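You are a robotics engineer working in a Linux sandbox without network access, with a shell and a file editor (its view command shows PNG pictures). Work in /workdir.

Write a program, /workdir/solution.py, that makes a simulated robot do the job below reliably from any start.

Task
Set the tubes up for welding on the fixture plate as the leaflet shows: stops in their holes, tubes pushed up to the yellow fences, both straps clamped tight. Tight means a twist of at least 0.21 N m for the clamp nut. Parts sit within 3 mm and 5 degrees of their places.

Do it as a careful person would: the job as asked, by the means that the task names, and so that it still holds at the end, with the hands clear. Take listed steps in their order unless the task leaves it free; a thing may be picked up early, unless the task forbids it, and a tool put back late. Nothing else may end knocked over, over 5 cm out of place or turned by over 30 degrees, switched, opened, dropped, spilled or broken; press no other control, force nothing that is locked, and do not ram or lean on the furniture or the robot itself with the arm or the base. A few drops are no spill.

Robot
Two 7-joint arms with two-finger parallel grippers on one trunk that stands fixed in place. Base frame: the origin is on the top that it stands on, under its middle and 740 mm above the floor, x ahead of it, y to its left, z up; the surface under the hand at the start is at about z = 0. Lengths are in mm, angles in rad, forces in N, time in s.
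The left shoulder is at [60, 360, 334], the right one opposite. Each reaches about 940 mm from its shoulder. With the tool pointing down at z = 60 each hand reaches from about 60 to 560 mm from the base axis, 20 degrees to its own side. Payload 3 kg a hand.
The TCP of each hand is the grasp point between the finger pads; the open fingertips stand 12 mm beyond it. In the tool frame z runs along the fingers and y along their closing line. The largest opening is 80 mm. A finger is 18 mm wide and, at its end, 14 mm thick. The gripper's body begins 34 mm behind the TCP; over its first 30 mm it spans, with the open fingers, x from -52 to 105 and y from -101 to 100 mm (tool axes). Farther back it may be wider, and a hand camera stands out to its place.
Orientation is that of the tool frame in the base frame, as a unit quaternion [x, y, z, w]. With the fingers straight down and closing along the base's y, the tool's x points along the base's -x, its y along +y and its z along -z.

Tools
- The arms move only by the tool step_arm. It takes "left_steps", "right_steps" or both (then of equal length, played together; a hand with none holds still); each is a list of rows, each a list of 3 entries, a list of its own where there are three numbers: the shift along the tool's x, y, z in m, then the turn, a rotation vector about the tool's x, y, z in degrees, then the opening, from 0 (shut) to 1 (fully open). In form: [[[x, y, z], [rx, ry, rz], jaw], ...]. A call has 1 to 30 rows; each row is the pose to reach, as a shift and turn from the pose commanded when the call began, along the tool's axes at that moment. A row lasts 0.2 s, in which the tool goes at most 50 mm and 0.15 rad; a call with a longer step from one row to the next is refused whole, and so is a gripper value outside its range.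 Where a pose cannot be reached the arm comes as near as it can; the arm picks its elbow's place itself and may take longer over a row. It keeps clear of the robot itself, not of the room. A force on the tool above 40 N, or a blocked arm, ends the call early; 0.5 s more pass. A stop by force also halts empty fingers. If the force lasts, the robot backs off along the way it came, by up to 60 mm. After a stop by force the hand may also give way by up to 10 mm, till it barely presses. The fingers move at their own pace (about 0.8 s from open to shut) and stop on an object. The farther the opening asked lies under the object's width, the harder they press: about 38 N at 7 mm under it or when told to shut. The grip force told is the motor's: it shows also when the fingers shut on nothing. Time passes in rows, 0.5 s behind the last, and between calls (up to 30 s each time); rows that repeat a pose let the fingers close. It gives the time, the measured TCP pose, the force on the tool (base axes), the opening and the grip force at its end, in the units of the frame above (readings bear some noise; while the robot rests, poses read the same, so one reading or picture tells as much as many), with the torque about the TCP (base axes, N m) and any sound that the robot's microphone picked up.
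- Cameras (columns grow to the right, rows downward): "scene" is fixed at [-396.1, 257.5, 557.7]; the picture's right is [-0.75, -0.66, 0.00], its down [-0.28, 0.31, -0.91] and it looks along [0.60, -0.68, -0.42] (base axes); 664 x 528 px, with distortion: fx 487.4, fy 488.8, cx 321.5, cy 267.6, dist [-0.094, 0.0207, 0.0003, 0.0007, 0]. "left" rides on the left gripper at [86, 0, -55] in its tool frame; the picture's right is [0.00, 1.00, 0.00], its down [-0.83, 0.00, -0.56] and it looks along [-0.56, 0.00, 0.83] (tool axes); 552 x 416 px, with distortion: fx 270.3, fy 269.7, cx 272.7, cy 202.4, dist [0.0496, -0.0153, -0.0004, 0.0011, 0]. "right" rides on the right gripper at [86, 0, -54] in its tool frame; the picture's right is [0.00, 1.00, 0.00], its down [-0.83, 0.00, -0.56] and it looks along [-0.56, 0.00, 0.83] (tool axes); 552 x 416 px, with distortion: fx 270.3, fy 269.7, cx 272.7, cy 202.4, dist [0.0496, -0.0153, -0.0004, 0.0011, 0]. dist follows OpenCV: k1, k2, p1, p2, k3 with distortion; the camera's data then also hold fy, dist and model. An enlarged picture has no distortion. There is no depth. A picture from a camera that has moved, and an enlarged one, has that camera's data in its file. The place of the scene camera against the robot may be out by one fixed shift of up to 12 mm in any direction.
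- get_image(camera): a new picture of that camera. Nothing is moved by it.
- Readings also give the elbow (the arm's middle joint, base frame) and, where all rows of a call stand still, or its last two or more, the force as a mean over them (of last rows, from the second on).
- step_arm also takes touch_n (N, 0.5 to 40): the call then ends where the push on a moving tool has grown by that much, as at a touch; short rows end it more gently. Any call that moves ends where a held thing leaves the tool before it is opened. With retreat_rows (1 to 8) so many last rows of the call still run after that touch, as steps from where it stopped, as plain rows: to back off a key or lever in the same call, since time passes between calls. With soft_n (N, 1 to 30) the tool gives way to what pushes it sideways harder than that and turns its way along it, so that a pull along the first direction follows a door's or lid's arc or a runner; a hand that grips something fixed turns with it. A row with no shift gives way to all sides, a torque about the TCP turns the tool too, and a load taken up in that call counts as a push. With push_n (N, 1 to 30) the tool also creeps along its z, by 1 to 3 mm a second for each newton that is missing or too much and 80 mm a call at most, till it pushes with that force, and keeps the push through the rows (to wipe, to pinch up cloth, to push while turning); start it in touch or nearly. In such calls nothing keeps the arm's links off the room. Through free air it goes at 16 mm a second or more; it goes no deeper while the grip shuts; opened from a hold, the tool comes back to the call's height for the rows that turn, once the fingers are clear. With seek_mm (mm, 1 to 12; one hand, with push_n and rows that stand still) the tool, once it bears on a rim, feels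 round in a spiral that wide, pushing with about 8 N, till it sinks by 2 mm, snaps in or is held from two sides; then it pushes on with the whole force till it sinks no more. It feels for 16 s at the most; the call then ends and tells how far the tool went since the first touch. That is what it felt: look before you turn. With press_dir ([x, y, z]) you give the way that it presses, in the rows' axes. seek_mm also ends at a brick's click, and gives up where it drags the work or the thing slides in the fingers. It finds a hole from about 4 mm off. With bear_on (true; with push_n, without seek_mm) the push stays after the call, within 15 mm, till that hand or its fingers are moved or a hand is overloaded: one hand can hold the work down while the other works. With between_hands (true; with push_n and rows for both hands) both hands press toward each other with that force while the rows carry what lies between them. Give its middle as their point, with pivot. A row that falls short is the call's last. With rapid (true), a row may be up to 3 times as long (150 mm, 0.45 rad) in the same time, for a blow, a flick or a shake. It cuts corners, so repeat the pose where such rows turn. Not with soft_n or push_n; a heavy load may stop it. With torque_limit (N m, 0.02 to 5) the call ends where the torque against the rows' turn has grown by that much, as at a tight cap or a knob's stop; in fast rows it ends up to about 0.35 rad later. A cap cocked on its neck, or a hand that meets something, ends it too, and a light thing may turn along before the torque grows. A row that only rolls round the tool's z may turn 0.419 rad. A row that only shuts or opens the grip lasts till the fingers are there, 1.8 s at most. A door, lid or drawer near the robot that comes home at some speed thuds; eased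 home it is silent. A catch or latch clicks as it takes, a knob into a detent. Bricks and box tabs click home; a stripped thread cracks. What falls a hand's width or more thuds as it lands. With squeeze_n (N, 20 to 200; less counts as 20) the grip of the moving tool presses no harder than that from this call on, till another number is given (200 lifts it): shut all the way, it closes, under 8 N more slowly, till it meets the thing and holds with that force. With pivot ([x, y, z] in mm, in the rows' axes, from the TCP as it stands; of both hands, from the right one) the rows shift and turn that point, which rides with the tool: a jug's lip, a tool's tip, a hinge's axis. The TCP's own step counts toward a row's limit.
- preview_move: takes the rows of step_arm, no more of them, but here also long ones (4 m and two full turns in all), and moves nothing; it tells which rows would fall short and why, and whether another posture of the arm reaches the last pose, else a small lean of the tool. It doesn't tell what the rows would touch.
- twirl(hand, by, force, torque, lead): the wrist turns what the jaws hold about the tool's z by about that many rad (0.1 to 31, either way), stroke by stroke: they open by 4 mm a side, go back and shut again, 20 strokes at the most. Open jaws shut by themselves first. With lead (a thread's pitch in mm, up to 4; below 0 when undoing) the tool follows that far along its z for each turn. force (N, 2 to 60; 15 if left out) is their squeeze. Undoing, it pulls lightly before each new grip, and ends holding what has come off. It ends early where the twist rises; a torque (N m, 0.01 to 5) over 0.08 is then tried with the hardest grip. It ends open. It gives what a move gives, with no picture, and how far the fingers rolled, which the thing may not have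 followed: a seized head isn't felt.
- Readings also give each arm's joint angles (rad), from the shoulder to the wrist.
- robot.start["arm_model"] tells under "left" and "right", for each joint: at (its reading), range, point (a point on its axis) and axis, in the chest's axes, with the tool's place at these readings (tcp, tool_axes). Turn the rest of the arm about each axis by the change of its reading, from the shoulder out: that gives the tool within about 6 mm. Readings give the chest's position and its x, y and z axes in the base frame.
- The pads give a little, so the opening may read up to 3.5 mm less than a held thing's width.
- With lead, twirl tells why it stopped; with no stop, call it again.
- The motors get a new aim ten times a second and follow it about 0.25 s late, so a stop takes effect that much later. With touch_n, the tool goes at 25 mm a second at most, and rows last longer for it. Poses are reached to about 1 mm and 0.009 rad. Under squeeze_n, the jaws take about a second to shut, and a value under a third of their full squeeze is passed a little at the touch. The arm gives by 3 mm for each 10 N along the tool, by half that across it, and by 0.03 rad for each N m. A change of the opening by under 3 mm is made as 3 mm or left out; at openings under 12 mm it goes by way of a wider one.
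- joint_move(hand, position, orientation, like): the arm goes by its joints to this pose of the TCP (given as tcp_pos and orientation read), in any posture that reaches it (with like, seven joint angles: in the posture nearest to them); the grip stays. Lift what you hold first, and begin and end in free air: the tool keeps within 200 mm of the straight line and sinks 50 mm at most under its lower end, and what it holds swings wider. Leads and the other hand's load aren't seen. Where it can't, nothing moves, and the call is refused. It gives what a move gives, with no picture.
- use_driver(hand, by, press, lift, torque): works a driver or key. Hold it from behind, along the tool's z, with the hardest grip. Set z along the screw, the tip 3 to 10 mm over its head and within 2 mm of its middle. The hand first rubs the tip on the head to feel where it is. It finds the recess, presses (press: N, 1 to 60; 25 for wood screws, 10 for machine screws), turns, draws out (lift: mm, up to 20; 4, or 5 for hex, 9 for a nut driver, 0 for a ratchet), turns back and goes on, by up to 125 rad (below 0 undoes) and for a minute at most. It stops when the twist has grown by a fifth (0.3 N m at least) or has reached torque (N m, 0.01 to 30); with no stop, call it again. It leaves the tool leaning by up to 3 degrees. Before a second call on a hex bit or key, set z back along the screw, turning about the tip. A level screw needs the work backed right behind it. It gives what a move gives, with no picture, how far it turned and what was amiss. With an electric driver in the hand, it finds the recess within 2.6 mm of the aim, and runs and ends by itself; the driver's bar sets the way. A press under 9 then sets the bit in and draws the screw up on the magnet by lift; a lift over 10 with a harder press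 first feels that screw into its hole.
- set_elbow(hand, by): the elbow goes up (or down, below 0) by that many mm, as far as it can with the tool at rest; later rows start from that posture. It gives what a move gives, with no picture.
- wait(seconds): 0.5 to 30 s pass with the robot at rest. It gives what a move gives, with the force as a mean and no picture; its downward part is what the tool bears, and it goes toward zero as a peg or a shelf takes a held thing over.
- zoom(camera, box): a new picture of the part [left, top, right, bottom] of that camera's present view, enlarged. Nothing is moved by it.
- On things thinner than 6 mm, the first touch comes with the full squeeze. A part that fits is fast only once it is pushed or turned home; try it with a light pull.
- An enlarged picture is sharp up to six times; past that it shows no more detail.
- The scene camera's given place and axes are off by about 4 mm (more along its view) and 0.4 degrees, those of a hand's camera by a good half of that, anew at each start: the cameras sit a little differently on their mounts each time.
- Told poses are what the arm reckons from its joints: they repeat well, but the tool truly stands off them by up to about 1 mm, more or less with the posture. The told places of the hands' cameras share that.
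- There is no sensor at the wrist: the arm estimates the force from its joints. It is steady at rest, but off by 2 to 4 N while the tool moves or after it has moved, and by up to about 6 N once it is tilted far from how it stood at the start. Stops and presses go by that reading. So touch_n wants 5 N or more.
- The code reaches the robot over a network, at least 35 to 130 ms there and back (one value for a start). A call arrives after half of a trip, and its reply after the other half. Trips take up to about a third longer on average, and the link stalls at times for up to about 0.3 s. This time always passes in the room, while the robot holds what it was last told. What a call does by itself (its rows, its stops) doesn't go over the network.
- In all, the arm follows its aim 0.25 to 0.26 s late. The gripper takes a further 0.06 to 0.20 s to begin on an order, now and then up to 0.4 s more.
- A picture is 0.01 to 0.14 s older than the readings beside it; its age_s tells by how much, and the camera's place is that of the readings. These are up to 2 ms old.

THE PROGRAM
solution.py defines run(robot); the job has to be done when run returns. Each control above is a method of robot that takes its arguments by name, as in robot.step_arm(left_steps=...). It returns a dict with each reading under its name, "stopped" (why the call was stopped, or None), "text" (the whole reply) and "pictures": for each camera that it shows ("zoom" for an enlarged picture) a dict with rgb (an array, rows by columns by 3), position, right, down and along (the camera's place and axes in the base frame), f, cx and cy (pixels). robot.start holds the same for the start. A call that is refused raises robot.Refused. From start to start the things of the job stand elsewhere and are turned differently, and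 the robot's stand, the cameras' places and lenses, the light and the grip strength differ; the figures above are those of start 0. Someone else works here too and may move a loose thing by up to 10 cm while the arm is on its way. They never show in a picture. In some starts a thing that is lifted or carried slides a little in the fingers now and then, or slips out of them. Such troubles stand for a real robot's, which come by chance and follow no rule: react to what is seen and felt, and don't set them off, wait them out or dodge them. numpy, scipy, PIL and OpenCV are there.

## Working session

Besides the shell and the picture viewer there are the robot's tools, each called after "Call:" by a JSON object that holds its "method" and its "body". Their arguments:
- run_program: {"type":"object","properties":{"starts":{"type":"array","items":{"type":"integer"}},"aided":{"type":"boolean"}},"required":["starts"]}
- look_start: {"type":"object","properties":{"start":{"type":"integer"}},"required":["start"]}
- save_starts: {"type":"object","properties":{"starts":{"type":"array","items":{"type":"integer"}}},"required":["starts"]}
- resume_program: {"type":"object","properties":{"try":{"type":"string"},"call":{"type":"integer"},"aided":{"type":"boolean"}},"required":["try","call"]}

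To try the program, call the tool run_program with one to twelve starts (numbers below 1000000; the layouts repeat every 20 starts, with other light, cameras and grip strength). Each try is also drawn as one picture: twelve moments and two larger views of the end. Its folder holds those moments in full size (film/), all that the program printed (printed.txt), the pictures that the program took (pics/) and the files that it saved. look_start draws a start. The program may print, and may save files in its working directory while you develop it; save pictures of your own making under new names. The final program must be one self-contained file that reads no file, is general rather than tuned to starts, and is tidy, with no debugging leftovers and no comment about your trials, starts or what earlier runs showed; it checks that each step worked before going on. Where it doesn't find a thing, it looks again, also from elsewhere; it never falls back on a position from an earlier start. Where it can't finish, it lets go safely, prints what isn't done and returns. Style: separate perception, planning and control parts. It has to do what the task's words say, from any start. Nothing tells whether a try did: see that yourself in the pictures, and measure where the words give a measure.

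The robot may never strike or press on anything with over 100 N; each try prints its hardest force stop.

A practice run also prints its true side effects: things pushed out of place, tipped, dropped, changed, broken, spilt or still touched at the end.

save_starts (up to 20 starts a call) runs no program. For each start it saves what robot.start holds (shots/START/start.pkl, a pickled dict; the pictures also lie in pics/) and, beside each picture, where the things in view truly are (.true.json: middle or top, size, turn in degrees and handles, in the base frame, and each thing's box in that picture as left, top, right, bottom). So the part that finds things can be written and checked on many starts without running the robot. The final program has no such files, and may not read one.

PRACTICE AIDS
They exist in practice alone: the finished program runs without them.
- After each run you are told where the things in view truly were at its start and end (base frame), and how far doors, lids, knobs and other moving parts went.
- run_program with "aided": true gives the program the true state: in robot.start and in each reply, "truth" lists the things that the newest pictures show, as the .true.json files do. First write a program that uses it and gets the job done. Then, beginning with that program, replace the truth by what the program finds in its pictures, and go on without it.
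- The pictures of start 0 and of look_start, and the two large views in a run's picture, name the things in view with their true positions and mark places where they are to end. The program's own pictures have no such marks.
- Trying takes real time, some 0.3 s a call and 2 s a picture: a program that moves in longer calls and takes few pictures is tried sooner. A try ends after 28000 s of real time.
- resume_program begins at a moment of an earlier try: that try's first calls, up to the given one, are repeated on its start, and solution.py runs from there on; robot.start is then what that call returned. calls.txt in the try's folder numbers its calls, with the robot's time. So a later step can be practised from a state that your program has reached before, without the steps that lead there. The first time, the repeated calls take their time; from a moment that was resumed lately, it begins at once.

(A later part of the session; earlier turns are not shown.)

```bash
cd /workdir && cat tools/lg.sh; ls runs | tail -12; cat exp/debug.py; sed -n 1,140p runs/041_start138/log.txt | cut -c1-200
```

```text
#!/bin/bash
# lg.sh RUN FROM TO : log lines between two times
awk -v a=${2:-0} -v b=${3:-99999} '$1>=a && $1<=b' /workdir/runs/$1*/log.txt | grep -v "  shift\|swing True" | cut -c1-${4:-170}
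039_start99
040_start120
040_start121
040_start122
040_start123
040_start124
040_start130
040_start135
040_start136
040_start138
040_start139
041_start138


# ---- development only: logging to log.txt and saving of views ----
import pickle, time, builtins, re
Arm.force=property(lambda a:np.array(a.reply.get(a.side+'_mean force',a.reply[a.side+'_contact_force']))); Arm.torque=property(lambda a:np.array(a.reply[a.side+'_torque']))
np.set_printoptions(precision=2,suppress=True,linewidth=200)
_log=open('log.txt','w'); _J=[None]; _n=[0]
def log(*a):
    j=_J[0]; builtins.print('%4.0f'%(j.hand.reply.get('clock',0) if j else 0),*a,file=_log,flush=True)
def print(*a):
    log('PRINT',*a)
    if a[0][:1].isupper(): builtins.print(a[0][:130])
def _wrap(cls,name,before=None,after=None):
    f=getattr(cls,name) if cls else globals()[name]
    def g(*a,**k):
        if before: before(*a,**k)
        t=time.time(); r=f(*a,**k)
        if after: after(r,time.time()-t,*a,**k)
        return r
    setattr(cls,name,g) if cls else globals().__setitem__(name,g)
def _why(a): return re.sub(r'stopped |\(right hand\)|; the commanded pose.*|the force on the tool ','',a.reply['stopped'] or '')[:170]+' '.join(re.findall(r'[^\n]*out of reach[^\n]*',a.reply['text']))[:150]
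def _pitch(t): return round(float(np.degrees(np.arccos(-t.R[2,2].clip(-1,1))*np.sign(t.R[2,0]))))
def _tool(t): return '(%.0f,%.0f,%.1f y%d p%d)'%(*t.p,np.degrees(np.arctan2(-t.R[0,1],t.R[1,1])),_pitch(t))
def _keep(v,dt,h,p):
    _n[0]+=1; v.n=_n[0]; d=dict(p); d.update(tool_p=h.pose.p,tool_R=h.pose.R,q=h.readings,opening=h.opening,mount=h.calibration.mount,offsets=h.calibration.offsets,wood=h.wood)
    j=_J[0]; d['parts']=[(x.kind.name,x.pose.p,x.pose.R,x.seat is not None) for x in j.scene.parts]; d['plate']=j.scene.plate and (j.scene.plate.p,j.scene.plate.R)
    d['held']=h.held and (h.held.kind.name,h.held.pose.p,h.held.pose.R)
    pickle.dump(d,open('v%03d.pkl'%_n[0],'wb'))
_wrap(Job,'run',lambda j:_J.__setitem__(0,j)); _wrap(Hand,'view_of',after=_keep)
_wrap(Lookout,'take_stock',after=lambda r,dt,l,v:log('stock v%d'%_n[0],'%.0fs'%dt,[len(l.scene.loose(k)) for k in KINDS],'plate',l.scene.plate.p,'clutter',[c.pose.p.round().tolist() for c in l.scene.clutter if c.pose.p[1]<l.scene.plate.p[1]+330]))
_SEATS=STOP_SEATS+[FAR_TUBE_SEAT,NEAR_TUBE_SEAT]+SHORT_TUBE_SEATS+STRAP_SEATS+NUT_SEATS
def _dump(j):
    sc=j.scene; P=lambda p:(p.p,p.R); S=lambda l:[(P(s.pose),s.half,s.rounding) for s in l]
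    return dict(plate=P(sc.plate),furniture=S(sc.furniture),clutter=S(sc.clutter),bench=sc.bench,bare=sc.bare,mount=j.hand.calibration.mount,offsets=j.hand.calibration.offsets,wood=j.hand.wood,clock=j.hand.reply.get('clock'),
        parts=[(KINDS.index(p.kind),P(p.pose),p.seat and [s is p.seat for s in _SEATS].index(True),p.done) for p in sc.parts])
def _load(j,d):
    sc=j.scene; S=lambda l:[Solid(Pose(*p),h,r) for p,h,r in l]
    sc.plate=Pose(*d['plate']); sc.furniture=S(d['furniture']); sc.clutter=S(d['clutter']); sc.bench=d['bench']; sc.bare=d['bare']; j.hand.calibration=Calibration(d['mount'],d.get('offsets',np.zeros(7))); j.hand.wood=d['wood']
    sc.parts=[Part(KINDS[k],Pose(*p),None if s is None else _SEATS[s],*dn) for k,p,s,*dn in d['parts']]
_ck=[0]
def _checkpoint(j,k,s):
    _ck[0]+=1; log('== put_in',k.name,s.p,'ck%d'%_ck[0]); pickle.dump(_dump(j),open('ck%d.pkl'%_ck[0],'wb'))
_wrap(Job,'put_in',_checkpoint); _wrap(Job,'tighten',lambda j,k,s:log('== tighten'))
if 'CHECKPOINT' in globals():
    import base64
    Lookout.first_survey=lambda l:_load(_J[0],pickle.loads(base64.b64decode(CHECKPOINT)))
    rest_left_arm=lambda robot:None
_wrap(Job,'pick',lambda j,t:log('pick',t.part,'cost %.1f %.1f %.1f'%(t.grip.cost,t.pick.cost,t.place.cost),_tool(t.pick.tool),'->',_tool(t.place.tool),'open',t.pick.opening,t.place.opening),lambda r,dt,j,t:log('  picked w',j.hand.opening,'F',j.hand.force))
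_wrap(None,'settle',after=lambda r,dt,p,v,s,*a:len(v)<3 and log('  settle v%d'%v[0].n,p.kind.name,'m %.2f s %.2f'%(r.match,r.seen),'d',r.part.pose.p-p.pose.p,'at',r.part.pose.p,'e %.2f'%r.ends))
_wrap(None,'fit_held',after=lambda r,dt,p,v:log('  held v%d'%v[0].n,'m %.2f s %.2f'%(r.match,r.seen),'d',(r.part.pose.p-p.pose.p)@v[0].tool.R,'deg',np.degrees(Rotation.from_matrix(r.part.pose.R@p.pose.R.T).as_rotvec()@v[0].tool.R),'e %.2f'%r.ends))
_wrap(None,'plate_shift',after=lambda r,dt,v,s:log('  shift',r[:2]))
_wrap(Hand,'close_in',after=lambda r,dt,h,w,*a,**k:log('  descend gap %.1f'%r,'off',(h.pose.p-w[-1].p)[:2],'cmd',h.commanded.p-w[-1].p,'deg %.2f'%np.degrees(np.linalg.norm(h.pose.twist_to(w[-1])[3:])),'F',h.force,_why(h)))
_wrap(Hand,'bear_down',after=lambda r,dt,h,*a,**k:log('  bear',r,k,h.pose.p,'F',h.force,_why(h)))
_wrap(Lookout,'inspect',after=lambda r,dt,l,p,*a:log('  inspect v%d'%_n[0],p.kind.name,l.scene.plate.inverse()(p.pose.p)-(p.seat.p if p.seat else 0),'deg %.2f'%np.degrees(wrap(p.pose.yaw-l.scene.plate.yaw,np.pi/2))))
_wrap(Job,"shove",lambda j,s,**b:log("shove",b,s.station.opening,s.part,s.target.p-s.part.pose.p,_tool(s.station.way[2]),'cost %.1f'%s.station.cost))
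_wrap(Job,'rake',lambda j,r:log('rake',r.part,r.stroke.target.p-r.part.pose.p,_tool(r.stroke.station.way[2]),'cost %.1f'%r.stroke.cost))
_wrap(Job,'drag',lambda j,s:log('drag',s.part,s.target.p-s.part.pose.p,_tool(s.station.way[2]),'cost %.1f'%s.station.cost))
_wrap(Arm,'play',after=lambda r,dt,a,p,**k:((not r and 'push_n' not in k and 'torque_limit' not in k) or k.get('touch_n',0)>10) and log('  play',r,a.pose.p,'want',p[-1].p,'F',a.force,_why(a)))
_wrap(Arm,'swing_to',after=lambda r,dt,a,q,*x:(not r or np.abs(a.joints-q).max()>0.2) and log('  swing',r,q,a.joints,a.reply['stopped']))
_wrap(Planner,'freeing',after=lambda r,dt,pl,p,*a:log('freeing',p,type(r).__name__,r and r.part,'%.0fs'%dt))
_wrap(Hand,'roll',after=lambda r,dt,h,c,a,*x,**k:(h.reply['stopped'] or abs(r-a)>0.1 or 0<a<2 or np.abs(h.pose.p-c)[:2].max()>1.5 or abs(h.pose.p-c)[2]>2) and log('  roll %.2f of %.2f'%(r,a),x[0],h.pose.p-c,k.get('torque_limit'),_why(h)[:60]))
_wrap(Hand,'feel_nut',after=lambda r,dt,h,w:log('  felt %.1f'%r,'squeeze',h.squeeze,h.joints))
_wrap(Job,'tighten',after=lambda r,dt,j,k,s:log('  tight',j.hand.pose.p,j.hand.joints))
_wrap(Lookout,'review_seats',after=lambda r,dt,l,v:log('  review v%d'%_n[0],r,' '.join('%s(%.1f,%.1f,%.1f)'%(p.kind.name[:2],*(l.scene.plate.inverse()(p.pose.p)-p.seat.p)[:2],np.degrees(l.scene.off_seat(p,p.seat)[2])) for p in l.scene.parts if p.seat and not p.kind.is_round)))
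_wrap(Hand,'creep',after=lambda r,dt,h,g,d,l:log('  creep left %.2f'%((g.p-h.pose.p)@d),'cmd %.2f'%((g.p-h.commanded.p)@d),'deg %.2f'%np.degrees(g.R[2]@g.twist_to(h.pose)[3:]),'F',h.force))
_wrap(Hand,'tuck_in',after=lambda r,dt,h,w,*a:log('  tucked',h.pose.p-w[-1].p,'F',h.force,'T',h.torque,_why(h)))
_wrap(Winder,'__init__',after=lambda r,dt,w,*a:log('  winder span %.2f'%w.span,w.posture,w.hand.pose.p-w.centre))
_D=[]
_wrap(Winder,'take_posture',lambda w:_D.append('%.2f/%.1f'%(np.abs(w.hand.joints-w.posture).max(),np.linalg.norm(w.hand.pose.p-w.centre))),lambda r,dt,w:_D.append(_D.pop()+'>%.1f'%np.linalg.norm(w.hand.pose.p-w.centre)))
_wrap(Winder,'prove',after=lambda *a:(log('  drift',*_D),_D.clear()))
 181 == put_in stop [-150.     0.    11.5] ck1
 181 freeing the stop at (324, -244) Stroke the stop at (324, -244) 7s
 181 drag the stop at (324, -244) [-15.65 -19.5    0.  ] (324,-244,56.1 y-78 p0) cost 0.5
 194   settle v1 stop m 0.93 s 0.83 d [-0.    1.21 -0.  ] at [ 323.82 -242.95   32.13] e 0.60
 199   descend gap 0.1 off [ 0.32 -0.03] cmd [-0.12 -0.16  0.37] deg 0.24 F [-1.1  2.3  1.8] 
 200   bear True {} [ 324.04 -242.98   55.56] F [-2.15  2.26 13.32] 
 202   bear True {} [ 307.76 -260.91   55.54] F [ 1.9  4.4 15.3] 
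 204   settle v2 stop m 1.00 s 1.00 d [ 0.44  0.02 -0.  ] at [ 307.44 -261.42   32.13] e 0.60
 204 pick the stop at (307, -261) cost 2.3 0.2 0.8 (311,-253,41.5 y-113 p-37) -> (165,-255,40.4 y90 p53) open 40.0 40.0
 211   settle v3 stop m 1.00 s 0.89 d [ 0.09  0.69 -0.  ] at [ 307.53 -260.73   32.13] e 0.60
 216   descend gap -0.3 off [-0.32  0.02] cmd [-0.07  0.09 -0.03] deg 0.54 F [0.6 0.1 1.7] 
 219   picked w 22.3 F [-0.9  0.9 -2.1]
 227   held v4 m 0.50 s 0.50 d [-0.23 -0.08  0.18] deg [-0.01 -0.02 -0.01] e 0.60
 227   shift [ 0.   -0.15]
 232   descend gap 0.8 off [ 0.25 -0.04] cmd [0.25 0.18 0.4 ] deg 0.07 F [0.3 0.5 1.7] 
 235 == put_in stop [-150.  -200.    11.5] ck2
 235 pick the stop at (296, -595) cost 0.6 0.1 0.4 (295,-595,29.0 y0 p-15) -> (165,-466,37.5 y105 p-15) open 40.0 40.0
 242   settle v5 stop m 0.84 s 1.00 d [ 1.03  0.09 -0.  ] at [ 296.75 -594.89   23.13] e 0.60
 247   descend gap -0.2 off [0.62 0.1 ] cmd [-0.01 -0.19 -0.32] deg 0.14 F [-0.7 -0.5 -0.4] 
 250   picked w 22.6 F [-0.9  0.  -1.7]
 258   held v6 m 1.00 s 0.58 d [-0.    0.06  0.22] deg [-0.01 -0.12  0.  ] e 0.60
 258   shift [ 0.01 -0.04]
 264   descend gap -0.1 off [0.33 0.44] cmd [ 0.49 -0.24 -0.25] deg 0.17 F [-2.5  4.1  1.4] 
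 267 == put_in stop [-50.  -50.   11.5] ck3
 267 pick the stop at (411, -512) cost 0.0 0.1 0.3 (411,-512,29.1 y29 p0) -> (265,-315,37.6 y-29 p0) open 40.0 40.0
 274   settle v7 stop m 0.90 s 1.00 d [ 0.24  0.45 -0.  ] at [ 410.97 -512.02   23.13] e 0.60
 278   descend gap 0.4 off [ 0.15 -0.28] cmd [ 0.05 -0.31  0.34] deg 0.45 F [-0.8  0.3  1.6] 
 281   picked w 22.6 F [-1.   0.2 -1.7]
 289   held v8 m 1.00 s 0.60 d [-0.06 -0.18  4.73] deg [ 0.01 -0.13  0.  ] e 0.60
 289   shift [-0.06 -0.14]
 295   play False [ 265.21 -314.47   42.9 ] want [ 265.06 -314.4    42.55] F [-0.9  0.7  1.8] in row 9 : changed by as much as was asked
 296   play True [ 265.21 -314.47   42.9 ] want [ 265.06 -314.4    42.55] F [-1.   0.7  1.7] 
 296   descend gap 0.2 off [0.43 0.23] cmd [ 0.27  0.31 -0.17] deg 0.29 F [-1.   0.7  1.7] 
 299 == put_in stop [ -50.  -100.    11.5] ck4
 299 pick the stop at (400, -556) cost 0.0 0.1 0.9 (400,-556,29.1 y0 p0) -> (265,-365,37.6 y135 p0) open 40.0 40.0
 304   settle v9 stop m 0.86 s 1.00 d [ 0.56 -0.15 -0.  ] at [ 400.64 -556.64   23.13] e 0.60
 309   descend gap 0.2 off [ 0.03 -0.25] cmd [-0.03 -0.15  0.15] deg 0.14 F [-0.8  0.5  1. ] 
 312   picked w 22.6 F [ 0.5  1.4 -2.7]
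 324   held v10 m 0.86 s 0.56 d [-0.05 -0.15  0.28] deg [ 0.    0.01 -0.  ] e 0.60
 324   shift [0.09 0.14]
 330   held v11 m 1.00 s 0.56 d [-0.12  0.11 -0.34] deg [-0.02 -0.05  0.  ] e 0.60
 330   shift [ 0.16 -0.25]
 337   held v12 m 1.00 s 0.56 d [-0.08  0.03  0.2 ] deg [ 0.01 -0.09  0.  ] e 0.60
 337   shift [-0.03 -0.17]
 337 PRINT Looking again: the stop cannot be put in with this grip.
 353   held v13 m 0.57 s 0.56 d [ 0.12 -0.01  1.03] deg [ 0.  -0.1  0. ] e 0.60
 353   shift [0.11 0.73]
 358   play False [  67.8  -623.47   30.36] want [  68.07 -623.03   30.25] F [-0.3 -0.1  1.1] in row 4 : changed by as much as was asked
 359   play True [  67.9  -623.47   30.36] want [  68.07 -623.03   30.25] F [-0.2 -0.1  0.9] 
 359   descend gap -0.2 off [-0.14 -0.23] cmd [ 0.03  0.21 -0.3 ] deg 0.13 F [-0.2 -0.1  0.9] 
 394   review v19 True 
 394 stock v19 23s [2, 2, 3, 2, 2] plate [ 314.73 -264.68   20.13] clutter [[66.0, -626.0, 15.0]]
 436   review v25 True 
 436 stock v25 28s [2, 2, 3, 2, 2] plate [ 314.73 -264.68   20.13] clutter [[67.0, -627.0, 15.0]]
 436 == put_in stop [ -50.  -100.    11.5] ck5
 436 pick the stop at (369, -656) cost 0.6 0.2 0.2 (368,-656,29.0 y0 p-15) -> (265,-365,37.5 y105 p-15) open 40.0 40.0
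 474   settle v26 stop m 0.98 s 1.00 d [ 0.93  0.05 -0.  ] at [ 369.46 -656.14   23.13] e 0.60
 480   descend gap 0.0 off [-0.02  0.57] cmd [-0.08  0.63 -0.02] deg 0.22 F [0.4 0.2 0.7] 
 483   picked w 22.6 F [ 0.2  1.  -1. ]
 492   held v27 m 0.76 s 0.65 d [ 0.95 -0.09  2.79] deg [ 0.02 -0.02 -0.01] e 0.60
 492   shift [-0.05 -0.12]
 498   descend gap 0.5 off [ 0.08 -0.11] cmd [0.04 0.02 0.16] deg 0.14 F [-0.8  2.   0.9] 
 501 == put_in stop [ -50.  -200.    11.5] ck6
 501 freeing the stop at (345, -587) Transfer the stop at (345, -587) 2s
 501 pick the stop at (345, -587) cost 4.0 2.2 0.2 (345,-581,18.1 y178 p0) -> (350,-142,17.9 y-90 p-15) open 40.5 50.5
 509   settle v28 stop m 0.78 s 1.00 d [ 0.61  0.52 -0.  ] at [ 345.12 -586.15   12.13] e 0.60
 514   descend gap -0.2 off [ 0.11 -0.3 ] cmd [-0.01  0.2  -0.36] deg 0.22 F [-1.   0.7  1.4] 
 516   picked w 34.1 F [-0.8  1.1 -2.3]
 528   held v29 m 0.91 s 0.45 d [ 0.01 -0.02 -0.05] deg [-0.01 -0.    0.  ] e 0.60
 528   shift [-0.33 -0.8 ]
 533   descend gap 0.2 off [ 0.13 -0.49] cmd [-0.03 -0.   -0.07] deg 0.18 F [-0.6  0.1  0.7] 
 536 pick the stop at (356, -145) cost 2.3 0.3 0.1 (364,-145,19.6 y180 p-34) -> (263,-472,40.3 y-104 p56) open 40.0 40.0
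 540   settle v30 stop m 0.90 s 1.00 d [ 0.84 -1.45 -0.  ] at [ 356.66 -146.76   12.13] e 0.60
 545   descend gap -0.5 off [-0.61 -0.48] cmd [-0.39 -0.31 -0.44] deg 0.52 F [-1.2  0.7  2. ] 
 548   picked w 22.3 F [-0.3  1.5 -1.3]
 555   held v31 m 0.71 s 0.50 d [-0.4   0.04  0.25] deg [ 0.   -0.01  0.01] e 0.60
 555   shift [0.21 0.13]
 560   descend gap 0.5 off [-0.2  -0.15] cmd [-0.19 -0.15 -0.38] deg 0.38 F [0.  3.  6.1] 
 563 == put_in stop [ -50.  -250.    11.5] ck7
 563 PRINT Looking again: no loose stop is to be seen.
 583   review v37 True 
 583 stock v37 10s [1, 2, 3, 2, 2] plate [ 314.73 -264.68   20.13] clutter []
 583 == put_in stop [ -50.  -250.    11.5] ck8
 583 pick the stop at (70, -624) cost 0.0 0.2 0.2 (70,-624,29.1 y0 p0) -> (265,-515,37.6 y30 p0) open 40.0 40.0
 608   settle v38 stop m 1.00 s 1.00 d [-0.12  0.55 -0.  ] at [  70.04 -622.97   23.13] e 0.60
 612   descend gap -0.0 off [-0.54 -0.02] cmd [-0.06 -0.09  0.25] deg 0.18 F [-0.6  0.9  2.4] 
 616   picked w 22.6 F [-2.1  0.8 -1.4]
 618   held v39 m 0.86 s 0.56 d [-0.17  0.   -0.49] deg [-0.    0.01  0.  ] e 0.60
 618   shift [0.23 0.39]
 623   play False [ 264.19 -514.92   37.48] want [ 264.43 -514.88   36.64] F [-0.3  1.4  2.7] in row 9 : changed by as much as was asked
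 624   play True [ 264.19 -514.92   37.48] want [ 264.43 -514.88   36.64] F [0.  1.5 6.5] 
 624   descend gap 0.4 off [-0.36 -0.23] cmd [-0.12 -0.19 -0.46] deg 0.11 F [0.  1.5 6.5] 
 628 == put_in long tube [ 25.5 -99.5  12.5] ck9
 628 pick the long tube at (293, -53) cost 0.0 0.2 2.2 (293,-53,20.1 y0 p0) -> (319,-373,40.1 y90 p0) open 41.0 31.0
 635   settle v40 long tube m 1.00 s 0.80 d [ 1.75 -0.6   0.  ] at [294.8  -53.66  12.63] e 1.00
 640   descend gap 0.2 off [0.24 0.19] cmd [ 0.26  0.11 -0.05] deg 0.48 F [-0.7 -0.2  1.4] 
 643   picked w 25.4 F [-0.1  0.6 -5.1]
 653   held v41 m 0.82 s 0.33 d [ 0.   -0.3   0.17] deg [-0.04  0.14  0.11] e 0.60
 653   shift [-0.36  0.1 ]
 659   play False [ 318.71 -372.11   42.08] want [ 318.71 -372.7    40.45] F [-1.8  0.8 -2. ] in row 6 : changed by as much as was asked
 660   play True [ 318.91 -372.11   41.88] want [ 318.71 -372.7    40.45] F [-1.8  1.1  4.4] 
 660   descend gap 1.4 off [0.26 0.74] cmd [ 0.05  0.16 -0.01] deg 0.38 F [-1.8  1.1  4.4] 
 668   settle v42 long tube m 1.00 s 1.00 d [-0.09 -1.98  0.  ] at [ 319.16 -374.35   32.63] e 1.00
 668   shift [0.02 0.22]
 668   inspect v42 long tube [-21.18 -10.4    0.  ] deg 0.22
 668 shove {} 0.0 the long tube at (319, -375) [-0.05 10.31 -0.  ] (320,-530,39.1 y-89 p0) cost 0.4
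 679   descend gap 0.1 off [-0.48  0.45] cmd [-0.22  0.34  0.17] deg 0.31 F [-0.3  0.8  1.2] 
 681   play True [ 320.26 -511.02   39.37] want [ 319.77 -509.56   39.13] F [-0.1 -5.6  1.6] 
 689   settle v43 long tube m 1.00 s 1.00 d [-0.1  -0.34  0.  ] at [ 318.99 -364.6    32.63] e 1.00
 689   shift [-0.19  0.14]
 689   inspect v43 long tube [-21.13  -0.56  -0.  ] deg 0.68
 689 shove {} 0.0 the long tube at (319, -365) [21.14  0.27  0.  ] (288,-340,46.1 y0 p0) cost 0.9
 705   descend gap -0.0 off [ 0.38 -0.78] cmd [ 0.22 -0.22 -0.19] deg 0.02 F [-1.3 -0.3  0.1] 
 707   play True [ 318.36 -340.41   46.04] want [ 319.7  -339.98   46.13] F [-6.6 -0.6  2. ] 
 717   settle v44 long tube m 1.00 s 1.00 d [-0.47 -0.72  0.  ] at [ 339.84 -365.2    32.63] e 1.00
 717   shift [ 0.16 -0.06]
 717   inspect v44 long tube [-0.63 -0.97  0.  ] deg 0.09
 717 == put_in long tube [-123.5  -99.5   12.5] ck10
 717 pick the long tube at (374, 5) cost 0.4 0.3 3.7 (362,5,20.1 y-178 p0) -> (219,-486,40.1 y-89 p0) open 41.0 35.0
 726   settle v45 long tube m 0.99 s 0.76 d [-1.11 -0.87 -0.  ] at [372.82   4.02  12.63] e 1.00
 731   descend gap 0.3 off [-0.1   0.17] cmd [-0.1  -0.06  0.45] deg 0.09 F [-1.1  0.9  0.8] 
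 734   play False [360.33   3.47  71.16] want [360.72   3.68  75.13] F [ 0.   2.5 -1.9] in row 5 : the held thing left the tool
 734 PRINT Looking again: the long tube is not in the fingers.
 743   swing False [ 0.84 -1.3  -0.66  2.75 -0.26  2.1   0.71] [ 0.83 -1.2  -0.61  2.73 -0.24  1.98  0.52] None
 743   swing False [ 0.84 -1.3  -0.66  2.75 -0.26  2.1   0.71] [ 0.83 -1.2  -0.61  2.73 -0.24  1.98  0.52] None
 743   swing False [ 0.84 -1.3  -0.66  2.75 -0.26  2.1   0.71] [ 0.83 -1.2  -0.61  2.73 -0.24  1.98  0.52] None
 743   swing False [ 0.84 -1.3  -0.66  2.75 -0.26  2.1   0.71] [ 0.83 -1.2  -0.61  2.73 -0.24  1.98  0.52] None
 743   swing False [ 0.84 -1.3  -0.66  2.75 -0.26  2.1   0.71] [ 0.83 -1.2  -0.61  2.73 -0.24  1.98  0.52] None
 775   review v51 True lo(-0.6,-1.0,0.0)
 775 stock v51 9s [0, 1, 3, 2, 2] plate [ 314.73 -264.68   20.13] clutter [[-82.0, -617.0, 64.0]]
 775 == put_in long tube [-123.5  -99.5   12.5] ck11
 775 pick the long tube at (373, 3) cost 0.4 0.3 3.7 (361,3,20.1 y-179 p0) -> (219,-486,40.1 y-89 p0) open 41.0 35.0
 793   settle v52 long tube m 0.97 s 0.76 d [-0.89 -1.05 -0.  ] at [372.12   1.87  12.63] e 1.00
 798   descend gap 0.1 off [ 0.2  -0.25] cmd [-0.    0.05 -0.34] deg 0.46 F [-0.9  1.2  0.5] 
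 800   picked w 25.4 F [-0.8  1.7 -4.8]
 811   held v53 m 0.97 s 0.35 d [ 0.   -0.31 -0.03] deg [-0.04 -0.08  0.04] e 0.60
 811   shift [-0.31  0.25]
 816   play False [ 219.58 -486.6    42.58] want [ 218.32 -485.95   38.82] F [-1.2  1.2 -4.1] in row 6 : changed by as much as was asked
 818   play False [ 219.28 -486.5    42.28] want [ 218.32 -485.95   38.82] F [-1.5  1.3 -2.9] in row 3 : changed by as much as was asked
 818   descend gap 2.1 off [-0.15 -0.68] cmd [-0.15 -0.68  2.07] deg 0.19 F [-1.5  1.3 -2.9] in row 3 : changed by as much as was asked
```

```bash
cd /workdir && cat src/35_survey.py
```

```text
# ======================================================================================
# Perception: the plate, the bench and the parts on it
# ======================================================================================

HOLE_RADIUS = 8.0
BLOCK_HOLES = np.array([(x, y, 0.0) for x in (-25, 25) for y in (-50, 0, 50)])
CELL = 2.0
MAP_X, MAP_Y = np.arange(-100, 900, CELL), np.arange(-1200, 400, CELL)
TALLEST = 280.0          # that a thing on the bench is taken to be
WORK_WIDTH = 500.0       # of the job's share of the bench, left of the plate
WALL_GAP = 4.0           # behind the bench's edge
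REAR = -220.0            # the room behind this x is not looked at, and not entered
ON_A_LEVEL = (20, 20, 1e-3, 1e-4, 1e-4, 0.3)
COCKED_STOP = Pose((6, 0, 5.5), rot_y(0.36))     # stuck half way out of its hole


def dark_spots(view):
    """Where the picture has holes, at the level of the plate."""
    grey = view.rgb.mean(2)
    dark = (grey < 0.6 * cv2.medianBlur(grey.astype(np.uint8), 31)) & (view.open > 0)
    _, _, stats, centres = cv2.connectedComponentsWithStats(dark.astype(np.uint8))
    places = on_level(view.camera, view.rays(centres), PLATE_HEIGHT)
    width, height, area = (stats[:, 2:] * view.pixel_size(places)[:, None] ** np.array([1, 1, 2])).T
    return places[(area > 80) & (area < 480) & (np.maximum(width, height) < 30)]


def match_holes(spots, pattern, least):
    """The pose at which most holes of a pattern lie on spots, or None."""
    best, most = None, least - 1
    apart = np.linalg.norm(spots[:, None] - spots[None], axis=-1)
    for i, j in zip(*np.nonzero(np.abs(apart - HOLE_PITCH) < 4)):
        turn = rot_z(np.arctan2(*(spots[j] - spots[i])[1::-1]))
        turned = pattern @ turn.T
        holes = spots[i] - turned[:, None] + turned[None]
        gaps = np.linalg.norm(holes[:, :, None] - spots, axis=-1)
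        counts = (gaps.min(2) < 8).sum(1)
        if counts.max() > most:
            most, gaps = counts.max(), gaps[counts.argmax()]
            near = gaps.min(1) < 8
            best = rigid_fit(pattern[near], spots[gaps.argmin(1)[near]])
    return best


def rigid_fit(model, measured):
    """The level pose that brings model points closest to measured ones."""
    a, b = model - model.mean(0), measured - measured.mean(0)
    turn = rot_z(np.arctan2(np.cross(a, b)[:, 2].sum(), (a * b)[:, :2].sum()))
    return Pose(measured.mean(0) - turn @ model.mean(0), turn)


def find_plate(views):
    for view in views:
        plate = match_holes(dark_spots(view), HOLES, 19)
        if plate is not None:
            return plate
    return None


def find_block(views, plate):
    for view in views:
        spots = dark_spots(view)
        middle = match_holes(spots[fixture_solids(plate)[0].distance(spots) > 15], BLOCK_HOLES, 6)
        if middle is not None:
            return block_solid(Pose(middle.p * (1, 1, 0), middle.R))
    return None


def measure_holes(view, plate, solids, reach, least=22):
    """The holes that show at least so many of 24 points of their rim.

    Returns their places on the plate and in the room.
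    """
    known, measured = [], []
    for hole in HOLES:
        frame = plate @ Pose(hole)
        visible = view.sees(frame(circle(24) * (HOLE_RADIUS + 2) + UP), solids)
        if visible.sum() < least:
            continue
        for search in (reach, reach / 2, 1.0):
            edges = bore_edges(frame, view.eye, HOLE_RADIUS, 24)
            gaps, found = find_edges(view, edges, None, search)
            found &= visible
            rows = np.c_[edges.across[:, :2], (edges.across * unit(edges.points - frame.p)).sum(1)]
            answer = np.linalg.lstsq(rows[found], gaps[found], rcond=None)[0]
            frame = frame.shifted((*answer[:2], 0))
        scatter = (rows @ answer - gaps)[found] / view.pixel_size(frame.p)
        if found.sum() >= least and abs(answer[2]) < 1.0 and scatter.std() < 0.45:
            known.append(hole)
            measured.append(frame.p)
    return np.reshape(known, (-1, 3)), np.reshape(measured, (-1, 3))


def calibrate(views, plate):
    """Fits the calibration and the plate's pose to the holes seen from several sides."""
    spread = np.repeat([2.5, 0.005, 0.002, 50, 0.3, 0.1], [3, 3, 7, 2, 1, 1])

    def unpacked(x):
        mount, offsets, shift, turn = np.split(x * spread, [6, 13, 16])
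        return Calibration(mount, offsets), plate.shifted(shift) @ Pose(R=rot_z(turn[0]))

    def errors(x):
        calibration, placed = unpacked(x)
        out = [x]
        for view, known, rays in sights:
            gaps = on_level(calibration.camera(view), rays, placed.p[2]) - placed(known)
            gaps = gaps[:, :2] / (0.15 + view.eye[2] / 1500)
            out += [3 * gaps.mean(0), (gaps - gaps.mean(0)).ravel()]
        return np.concatenate(out)

    placed = plate
    for reach in (5.0, 5.0, 3.0):
        sights = []
        for view in views:
            known, measured = measure_holes(view, placed, fixture_solids(placed), reach)
            if len(known) >= 4:
                sights.append((view, known, view.rays(view.project(measured))))
        if len(sights) < 3:
            raise Trouble("the plate's holes are not seen clearly")
        calibration, placed = unpacked(least_squares(errors, np.zeros(len(spread))).x)
        for view in views:
            view.camera = calibration.camera(view)
    return calibration, placed


def map_points(z):
    return np.stack(np.broadcast_arrays(MAP_X[:, None], MAP_Y[None], float(z)), -1)


def disc(diameter):
    return cv2.getStructuringElement(cv2.MORPH_ELLIPSE, (int(diameter) | 1,) * 2)


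def bare_wood(view):
    """Where the picture shows wood, without the specks that the leaflet's prints give."""
    return cv2.morphologyEx(view.colours["wood"], cv2.MORPH_OPEN, disc(7)) * view.open


def wood_map(views):
    """Where any view shows the bench top, and where any view reaches."""
    points = map_points(0)
    return np.max([view.sample(points, bare_wood(view), view.open) for view in views], 0) > 0.5


def off_the_plate(view, plate):
    """Where the picture has steel that is brighter than the plate."""
    grey = view.rgb.mean(2)
    level, free = view.sample(plate(HOLES + (0, 25, 0))[None], grey, view.open)
    level = np.percentile(level[free > 0.99], 40) if (free > 0.99).any() else 255.0
    return view.colours["steel"] * ramp(grey / (level + 1), 1.2, 1.5)


def colour_map(views, masks, layers, z):
    """How far the views agree that the level z has a colour; one half where none tells."""
    points, total, weight = map_points(z), 0.5e-4, 1e-4
    for view, mask, layer in zip(views, masks, layers):
        value, free = view.sample(points, layer, mask)
        share = free * (0.1 + unit(view.eye - points)[..., 2] ** 4)
        total, weight = total + share * value, weight + share
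    return (total / weight).astype(np.float32)


def footprint(solids, z, margin):
    """The map of where the solids come within the margin at the level z."""
    points, covered = map_points(z), np.zeros((len(MAP_X), len(MAP_Y)), bool)
    for solid in solids:
        low, high = solid.bounds()
        near = np.ix_((MAP_X > low[0] - margin) & (MAP_X < high[0] + margin),
                      (MAP_Y > low[1] - margin) & (MAP_Y < high[1] + margin))
        covered[near] |= solid.distance(points[near]) < margin
    return covered


def blobs(mask, thinnest):
    """The patches of a map that are at least that thick, each as its points."""
    count, labels = cv2.connectedComponents(
        cv2.morphologyEx(mask.astype(np.uint8), cv2.MORPH_OPEN, disc(thinnest / CELL)))
    points = map_points(0)
    return [points[labels == k] for k in range(1, count)]


def find_bench(views):
    """The limits in x and y of the bench top that has been seen."""
    top = np.vstack([b for b in blobs(wood_map(views)[0], 14) if len(b) > 2500])
    limits = np.array([np.sort(top[:, k])[[60, -60]] for k in (0, 1)])
    for axis, side, outward in ((0, 1, 1), (1, 0, -1)):
        line = np.zeros((200, 3))
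        line[:, axis], line[:, 1 - axis] = limits[axis, side], np.linspace(*limits[1 - axis], 200)
        limits[axis, side] += outward * wood_edge(views, line, outward * np.eye(3)[axis])
    return limits


def wood_edge(views, line, outward):
    """How far outward of a line the wood ends; nothing where no view shows its end."""
    steps, ends = np.arange(-12, 12, 0.5) + 0.25, []
    for view in views:
        wood, free = view.sample(line[:, None] + steps[:, None] * outward,
                                 view.colours["wood"], view.open)
        clean = (free.min(1) > 0.99) & (wood[:, :8].min(1) > 0.9) & (wood[:, -8:].max(1) < 0.1)
        clean &= unit(view.eye - line)[:, 2] > 0.8
        ends += list(wood[clean].sum(1) / 2 - 12)
    return np.median(ends) if len(ends) > 10 else -WALL_GAP


def wall_solids(bench):
    back, right = bench[0][1] + WALL_GAP, bench[1][0] - WALL_GAP
    return [block((-2000, 2000), (right - 500, right), (0, 2000)),
            block((back, back + 500), (-2000, 2000), (0, 2000)),
            block((REAR - 500, REAR), (-2000, 2000), (0, 2000))]


def on_bench(bench, margin):
    (near, back), (right, left) = bench
    return np.outer((MAP_X > near + margin) & (MAP_X < back - margin),
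                    (MAP_Y > right + margin) & (MAP_Y < left - margin))


def find_leaflets(views, bench, known):
    """Leaflets hide wide patches of the bench, with a straight front edge of bright paper."""
    wood, reached = wood_map(views)
    hidden = reached & ~wood & on_bench(bench, 6) & ~footprint(known, 5, 8)
    solids = []
    for patch in blobs(hidden, 70):
        ys = np.unique(patch[:, 1])
        front = np.array([patch[patch[:, 1] == y, 0].min() for y in ys]) - CELL / 2
        straight = np.abs(front - np.median(front)) < 25
        for tolerance in (8, 3, 3):
            if straight.sum() >= 25:
                line = np.polyfit(ys[straight], front[straight], 1)
                straight = np.abs(np.polyval(line, ys) - front) < tolerance
        if straight.sum() >= 25:
            foot = Pose((line[1], 0, 0), rot_z(-np.arctan(line[0])))
            local = foot.inverse()(patch)
            across = local[local[:, 0] < 50, 1]
            foot, width = foot @ Pose((0, (across.min() + across.max()) / 2, 0)), np.ptp(across) + 4
            if looks_like_paper(views, foot, width):
                solids += leaflet_solids(foot, width)
    return solids


def looks_like_paper(views, foot, width):
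    sheet = foot @ Pose(R=rot_y(LEAFLET_LEAN))
    points = sheet(box_surface((0, 0), (-width / 2, width / 2), (5, 100), 8))[None]
    bright = []
    for view in views:
        rgb, neutral, free = view.sample(points, view.rgb, view.colours["steel"], view.open)
        level = np.median(view.rgb[view.colours["wood"] > 0.9])
        bright += list(((rgb.mean(-1) > level) & (neutral > 0.5))[free > 0.99])
    return len(bright) > 0 and np.mean(bright) > 0.3


def find_clutter(views, bench, known):
    """Boxes round whatever else stands on the bench, as high as its outlines allow."""
    solids, woods = [], [bare_wood(view) for view in views]

    def filled(points):
        strange, wood = np.moveaxis([view.sample(points, layer, wood) for view, layer, wood
                                     in zip(views, unexplained, woods)], 1, 0) > 0.5
        return (strange.sum(0) >= 2) & ~wood.any(0)

    for z in (10, 40, 115):
        unexplained = [(1 - v.colours["wood"]) * v.clear_of(known + solids) for v in views]
        free = on_bench(bench, 6) & ~footprint(known, 3, 10)
        for patch in blobs(filled(map_points(z)) & free, 16):
            centre, size, degrees = cv2.minAreaRect(patch[:, :2].astype(np.float32))
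            top = z + 4
            while top < TALLEST and filled(patch[None, ::3][:, :30000] + top * UP).mean() > 0.8:
                top += 4
            solids.append(Solid(Pose((*centre, top / 2), rot_z(np.radians(degrees))),
                                (size[0] / 2 + 5, size[1] / 2 + 5, top / 2)))
    return solids


def rounded(values, radius):
    kernel = disc(2 * radius / CELL).astype(np.float32)
    return cv2.filter2D(values, -1, kernel / kernel.sum())


def likeness(values, kind):
    """For each cell, how well a part of the kind would explain the map there, and its yaw."""
    length, width = kind.size[:2]
    if kind.is_round:
        inside, around = rounded(values, width / 2 - 2), rounded(values, width / 2 + 10)
        return 1.2 * inside - 0.5 * around, np.zeros(values.shape)
    best, yaws = np.zeros(values.shape, np.float32), np.zeros(values.shape)
    reach = int(length / 2 + 16) // int(CELL)
    grid = CELL * np.stack(np.mgrid[-reach:reach + 1, -reach:reach + 1], -1)
    for yaw in np.arange(0, np.pi, 12 / length):
        along, across = np.moveaxis(np.abs(grid @ rot_z(yaw)[:2, :2]) - kind.half[:2], -1, 0)
        zones = [(along < -2) & (across < -2), (along < 0) & (abs(across - 6) < 3),
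                 (across < -2) & (abs(along - 7) < 4)]
        kernel = sum(weight * zone / zone.sum() for weight, zone in zip((1, -0.5, -0.5), zones))
        score = cv2.filter2D(values, -1, kernel.astype(np.float32))
        yaws[score > best], best = yaw, np.maximum(score, best)
    return best, yaws


def guesses(values, kind, floor, least):
    """Poses at which the map suggests a part, the likeliest first."""
    score, yaws = likeness(values, kind)
    peaks = np.argwhere((score > least) & (score >= cv2.dilate(score, disc(9))))
    return [Pose((MAP_X[i], MAP_Y[j], floor + resting_height(kind)), rot_z(yaws[i, j]))
            for i, j in sorted(peaks, key=lambda cell: -score[tuple(cell)])[:40]]


def overlap(a, b):
    """Whether two parts would take up the same room."""
    def reaches_into(part, other):
        length, width, _ = half = part.kind.half
        core = part.pose(np.outer(np.linspace(-1, 1, 25), (length - width, 0, 0)))
        return any(solid.distance(core).min() < 0.5 * half.min() for solid in other.solids)
    return reaches_into(a, b) or reaches_into(b, a)


def best_views(part, views, solids):
    """The three views that show most of a part, from as high above as may be."""
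    points = part.balls[::7, :3] + (part.kind.half[2] + 15) * UP
    return sorted(views, key=lambda view: -unit(view.eye - part.pose.p)[2]
                  - 2 * view.sees(points, solids).mean())[:3]


def fit_aslant(part, views, solids, rises):
    """Fits a part that may sit higher than it should, with one end raised by each of the rises."""
    kind = part.kind
    freedom = (20, 20, 4, 1e-4, 1e-4 if kind.is_round else 0.08, 0.3)
    poses = [part.pose @ Pose((0, 0, abs(rise) / 2), rot_y(np.arcsin(rise / kind.size[0])))
             for rise in rises]
    return [fit_lengthwise(Part(kind, pose, part.seat), views, solids, freedom, 6.0, part.pose.R)
            for pose in poses]


def is_propped(part, solids):
    """Whether the higher half of a part rests on one of the solids."""
    higher = unit(part.pose.R[:, 0] * part.pose.R[2, 0] + 1e-9)
    points = part.balls[(part.balls[:, :3] - part.pose.p) @ higher > -5, :3]
    return abs(min(solid.distance(points).min() for solid in solids)) < 6


def other_rests(part):
    """The ways in which a part may lie on a level after it has been dropped."""
    if part.kind is STOP:
        axes = [np.eye(3), rot_y(np.pi)] + [lying_axes(k * np.pi / 4) for k in range(8)]
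    else:
        rolls = (0, np.pi / 2) if part.kind is STRAP else ()
        axes = [rot_z(part.pose.yaw) @ turn_about(0, roll) for roll in rolls]
    return map(part.turned, axes)


def strayed(tube):
    """Places that a long tube on the plate may have been pushed to, the nearest first."""
    ways = sorted(itertools.product((0, 9, -9, 18, -18, 28, -28), (0, 11, -11, 22, -22)),
                  key=lambda way: np.abs(way).sum())
    return [replace(tube, pose=tube.pose @ Pose((0, across, 0), rot_z(swing / tube.kind.half[0])))
            for across, swing in ways[1:]]


def settle(part, views, solids, reach=6.0):
    """Fits a part as it is taken to lie; one that fits poorly is tried in other ways."""
    near = best_views(part, views, solids)
    fits = [fit_lengthwise(part, near, solids, ON_A_LEVEL, reach)]
    for other in strayed(part) if part.seat and part.kind is LONG_TUBE else ():
        if fits[-1].match > 0.78:
            break
        fit = fit_lengthwise(other, near, solids, ON_A_LEVEL, reach)
        fits += [fit] if fit.seen > 0.4 else []
    if part.seat is None and fits[0].match < 0.85:
        fits += [fit_part(other, near, solids, ON_A_LEVEL, 8.0)
                 for other in other_rests(fits[0].part)]
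        if len(near) > 1 and not part.kind.is_round and part.is_upright:
            level = part.turned(rot_z(part.pose.yaw))
            fits += [replace(fit, match=fit.match - 0.1)
                     for fit in fit_aslant(level, near, solids, (12, -12, 25, -25, 45, -45))
                     if is_propped(fit.part, solids)]
    return max(fits, key=lambda fit: fit.match + 0.08 * fit.part.pose.R[2, 2])


def unseated(part, views, scene):
    """The fit of a part that close views show to be raised out of its seat, or None."""
    solids = scene.solids(part)
    level, = fit_aslant(part, views, solids, [0])
    if part.kind is STOP:
        lead, raised = 0.22, [fit_part(replace(part, pose=part.pose @ turn @ COCKED_STOP), views,
                                       solids, (5, 5, 4, 0.1, 0.1, 1e-4), 6.0)
                              for turn in STOP.turns[::4]]
    else:
        lead, raised = 0.1, fit_aslant(part, views, solids, (12, -12, 25, -25))
    fit = max([level] + raised, key=lambda fit: fit.match + lead * (fit is level))
    rise = (scene.plate @ part.seat).inverse()(fit.part.ends)[:, 2].max()
    aside = np.hypot(*scene.off_seat(fit.part, part.seat)[:2])
    is_out = rise > 7 or (part.kind is STOP and max(rise, aside) > 2.5)
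    return fit if is_out and fit.match > 0.65 and fit.seen > 0.5 else None


def suggested_parts(views, scene, fixed, found, kinds, heights, least):
    """Parts that the colours suggest at some heights above the bench, beside those found."""
    plate_top = footprint(fixture_solids(scene.plate)[:1], 10, 0.1)
    for height in heights:
        floor, on_plate = scene.floor + height, height > 0
        masks = [view.clear_of(fixed, floor) for view in views]
        for kind in kinds:
            layers = [off_the_plate(view, scene.plate) if on_plate and kind.colour == "steel"
                      else view.colours[kind.colour] for view in views]
            top = floor + (20 if kind is STOP else kind.size[2] - 1)
            values = colour_map(views, masks, layers, top)
            values *= on_bench(scene.bench, -2) & (MAP_Y < scene.plate.p[1] + WORK_WIDTH)
            if not on_plate or kind.is_round:
                values *= plate_top == on_plate
            values *= ~footprint(fixed + [s for p in found for s in p.solids], floor + 8, 1)
            for pose in guesses(values, kind, floor, least):
                if not on_plate or scene.is_on_plate(Part(kind, pose)):
                    yield Part(kind, pose)


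def find_parts(views, scene):
    """The loose parts that the views show, at their last known places or elsewhere.

    Where some are missing, fainter hints are followed too, also on top of the set-up.
    """
    found, matches, seated = [], [], [part for part in scene.parts if part.seat is not None]
    fixed = scene.furniture + ROBOT_BASES + [s for part in seated for s in part.solids]

    def missing():
        return [kind for kind in KINDS if sum(p.kind is kind for p in found + seated) < kind.count]

    def consider(part):
        is_known = part in scene.parts
        if not any(overlap(part, other) for other in found + seated if other.kind is part.kind):
            fit = settle(part, views, fixed + [s for other in found for s in other.solids])
            if (fit.match > (0.45 if is_known and part.kind.is_round else 0.65)
                    and fit.seen > (0.15 if is_known else 0.4)
                    and not any(overlap(fit.part, other) for other in found + seated)):
                found.append(fit.part)
                matches.append(fit.match)

    levels = (0, PLATE_HEIGHT, PLATE_HEIGHT + LONG_TUBE.size[2])
    plain = suggested_parts(views, scene, fixed, found, KINDS, levels[:2], 0.6)
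    for part in itertools.chain(scene.loose(), plain):
        consider(part)
    for kind in missing():
        for part in suggested_parts(views, scene, fixed, found, [kind], levels, 0.38):
            if kind in missing():
                consider(part)
    ranked = seated + [found[k] for k in np.argsort(matches)[::-1]]
    return [part for kind in KINDS for part in [p for p in ranked if p.kind is kind][:kind.count]
            if part.seat is None]


def plate_shift(view, scene):
    """By how much the plate's holes lie off their known places, as this posture has it."""
    known, measured = measure_holes(view, scene.plate, scene.solids(), 2.5, 15)
    return np.median(measured - scene.plate(known), 0) if len(known) else np.zeros(3)


def fit_held(part, views):
    """Fits a part between the jaws, where it may have sunk, and a bar may have sagged.

    One picture tells its distance poorly, so unless it has clearly slid, the part is taken
    to sit as it was gripped.
    """
    closing = views[0].tool.R[:, 1]
    across = unit(np.cross(closing, UP))
    axes = np.c_[across, closing, np.cross(across, closing)]
    firm = fit_lengthwise(part, views, [], (0.6, 0.5, 1.2, 0.008, 0.01, 0.008), 6.0, axes)
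    freedom = (0.6, 0.5, 4, 0.008, 0.01 if part.kind.is_round else 0.1, 0.008)
    sunk = [Part(part.kind, part.pose.shifted(-drop * UP)) for drop in (0, 8)]
    slid = max((fit_part(other, views, [], freedom, 6.0, axes) for other in sunk),
               key=lambda fit: fit.match)
    return slid if slid.match > firm.match + 0.3 else firm


def find_bare_bench(views, scene):
    """Points on a grid round which the bench top, or a loose part that lay on it, was seen."""
    lain_on = footprint([s for part in scene.loose() for s in part.solids], 8, 10)
    top = (wood_map(views)[0] | lain_on) & (MAP_Y < scene.plate.p[1] + WORK_WIDTH - 150)
    top = cv2.erode(top.astype(np.uint8), disc(60 / CELL)) > 0
    return map_points(0)[::12, ::12][top[::12, ::12]]
```

```bash
cd /workdir && ls runs/041_start138 | head -30; grep -n "" runs/041_start138/calls.txt | awk -F'[ :]+' '1' | sed -n 1,5p; grep -n -i "preview" runs/041_start138/calls.txt | head -20; awk '/ 3[123][0-9]\.[0-9]/' runs/041_start138/calls.txt | head -40 | cut -c1-200
```

```text
calls.txt
ck1.pkl
ck10.pkl
ck11.pkl
ck12.pkl
ck13.pkl
ck14.pkl
ck15.pkl
ck16.pkl
ck17.pkl
ck18.pkl
ck2.pkl
ck3.pkl
ck4.pkl
ck5.pkl
ck6.pkl
ck7.pkl
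ck8.pkl
ck9.pkl
film
film.png
log.txt
pics
printed.txt
solution.py
v001.pkl
v002.pkl
v003.pkl
v004.pkl
v005.pkl
1:1 4.3 s step_arm
2:2 6.3 s joint_move
3:3 6.4 s get_image
4:4 8.0 s joint_move
5:5 8.1 s get_image
35:35 94.3 s preview_move
79:79 194.4 s preview_move
89:89 211.6 s preview_move
98:98 227.3 s preview_move
107:107 242.3 s preview_move
116:116 258.5 s preview_move
125:125 273.7 s preview_move
134:134 289.3 s preview_move
142:142 304.2 s preview_move
155:155 323.8 s preview_move
160:160 330.8 s preview_move
165:165 337.2 s preview_move
174:174 353.5 s preview_move
212:212 474.5 s preview_move
223:223 492.8 s preview_move
231:231 509.1 s preview_move
242:242 528.1 s preview_move
251:251 540.5 s preview_move
259:259 555.1 s preview_move
284:284 607.9 s preview_move
145 310.1 s step_arm
146 311.7 s step_arm
147 315.1 s joint_move
148 316.5 s joint_move
149 317.7 s joint_move
150 319.1 s joint_move
151 320.5 s joint_move
152 322.1 s joint_move
153 323.5 s joint_move
154 323.6 s get_image
155 323.8 s preview_move
156 326.5 s joint_move
157 329.0 s joint_move
158 330.5 s joint_move
159 330.6 s get_image
160 330.8 s preview_move
161 333.5 s joint_move
162 335.4 s joint_move
163 336.9 s joint_move
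164 337.0 s get_image
165 337.2 s preview_move
166 339.0 s joint_move
```

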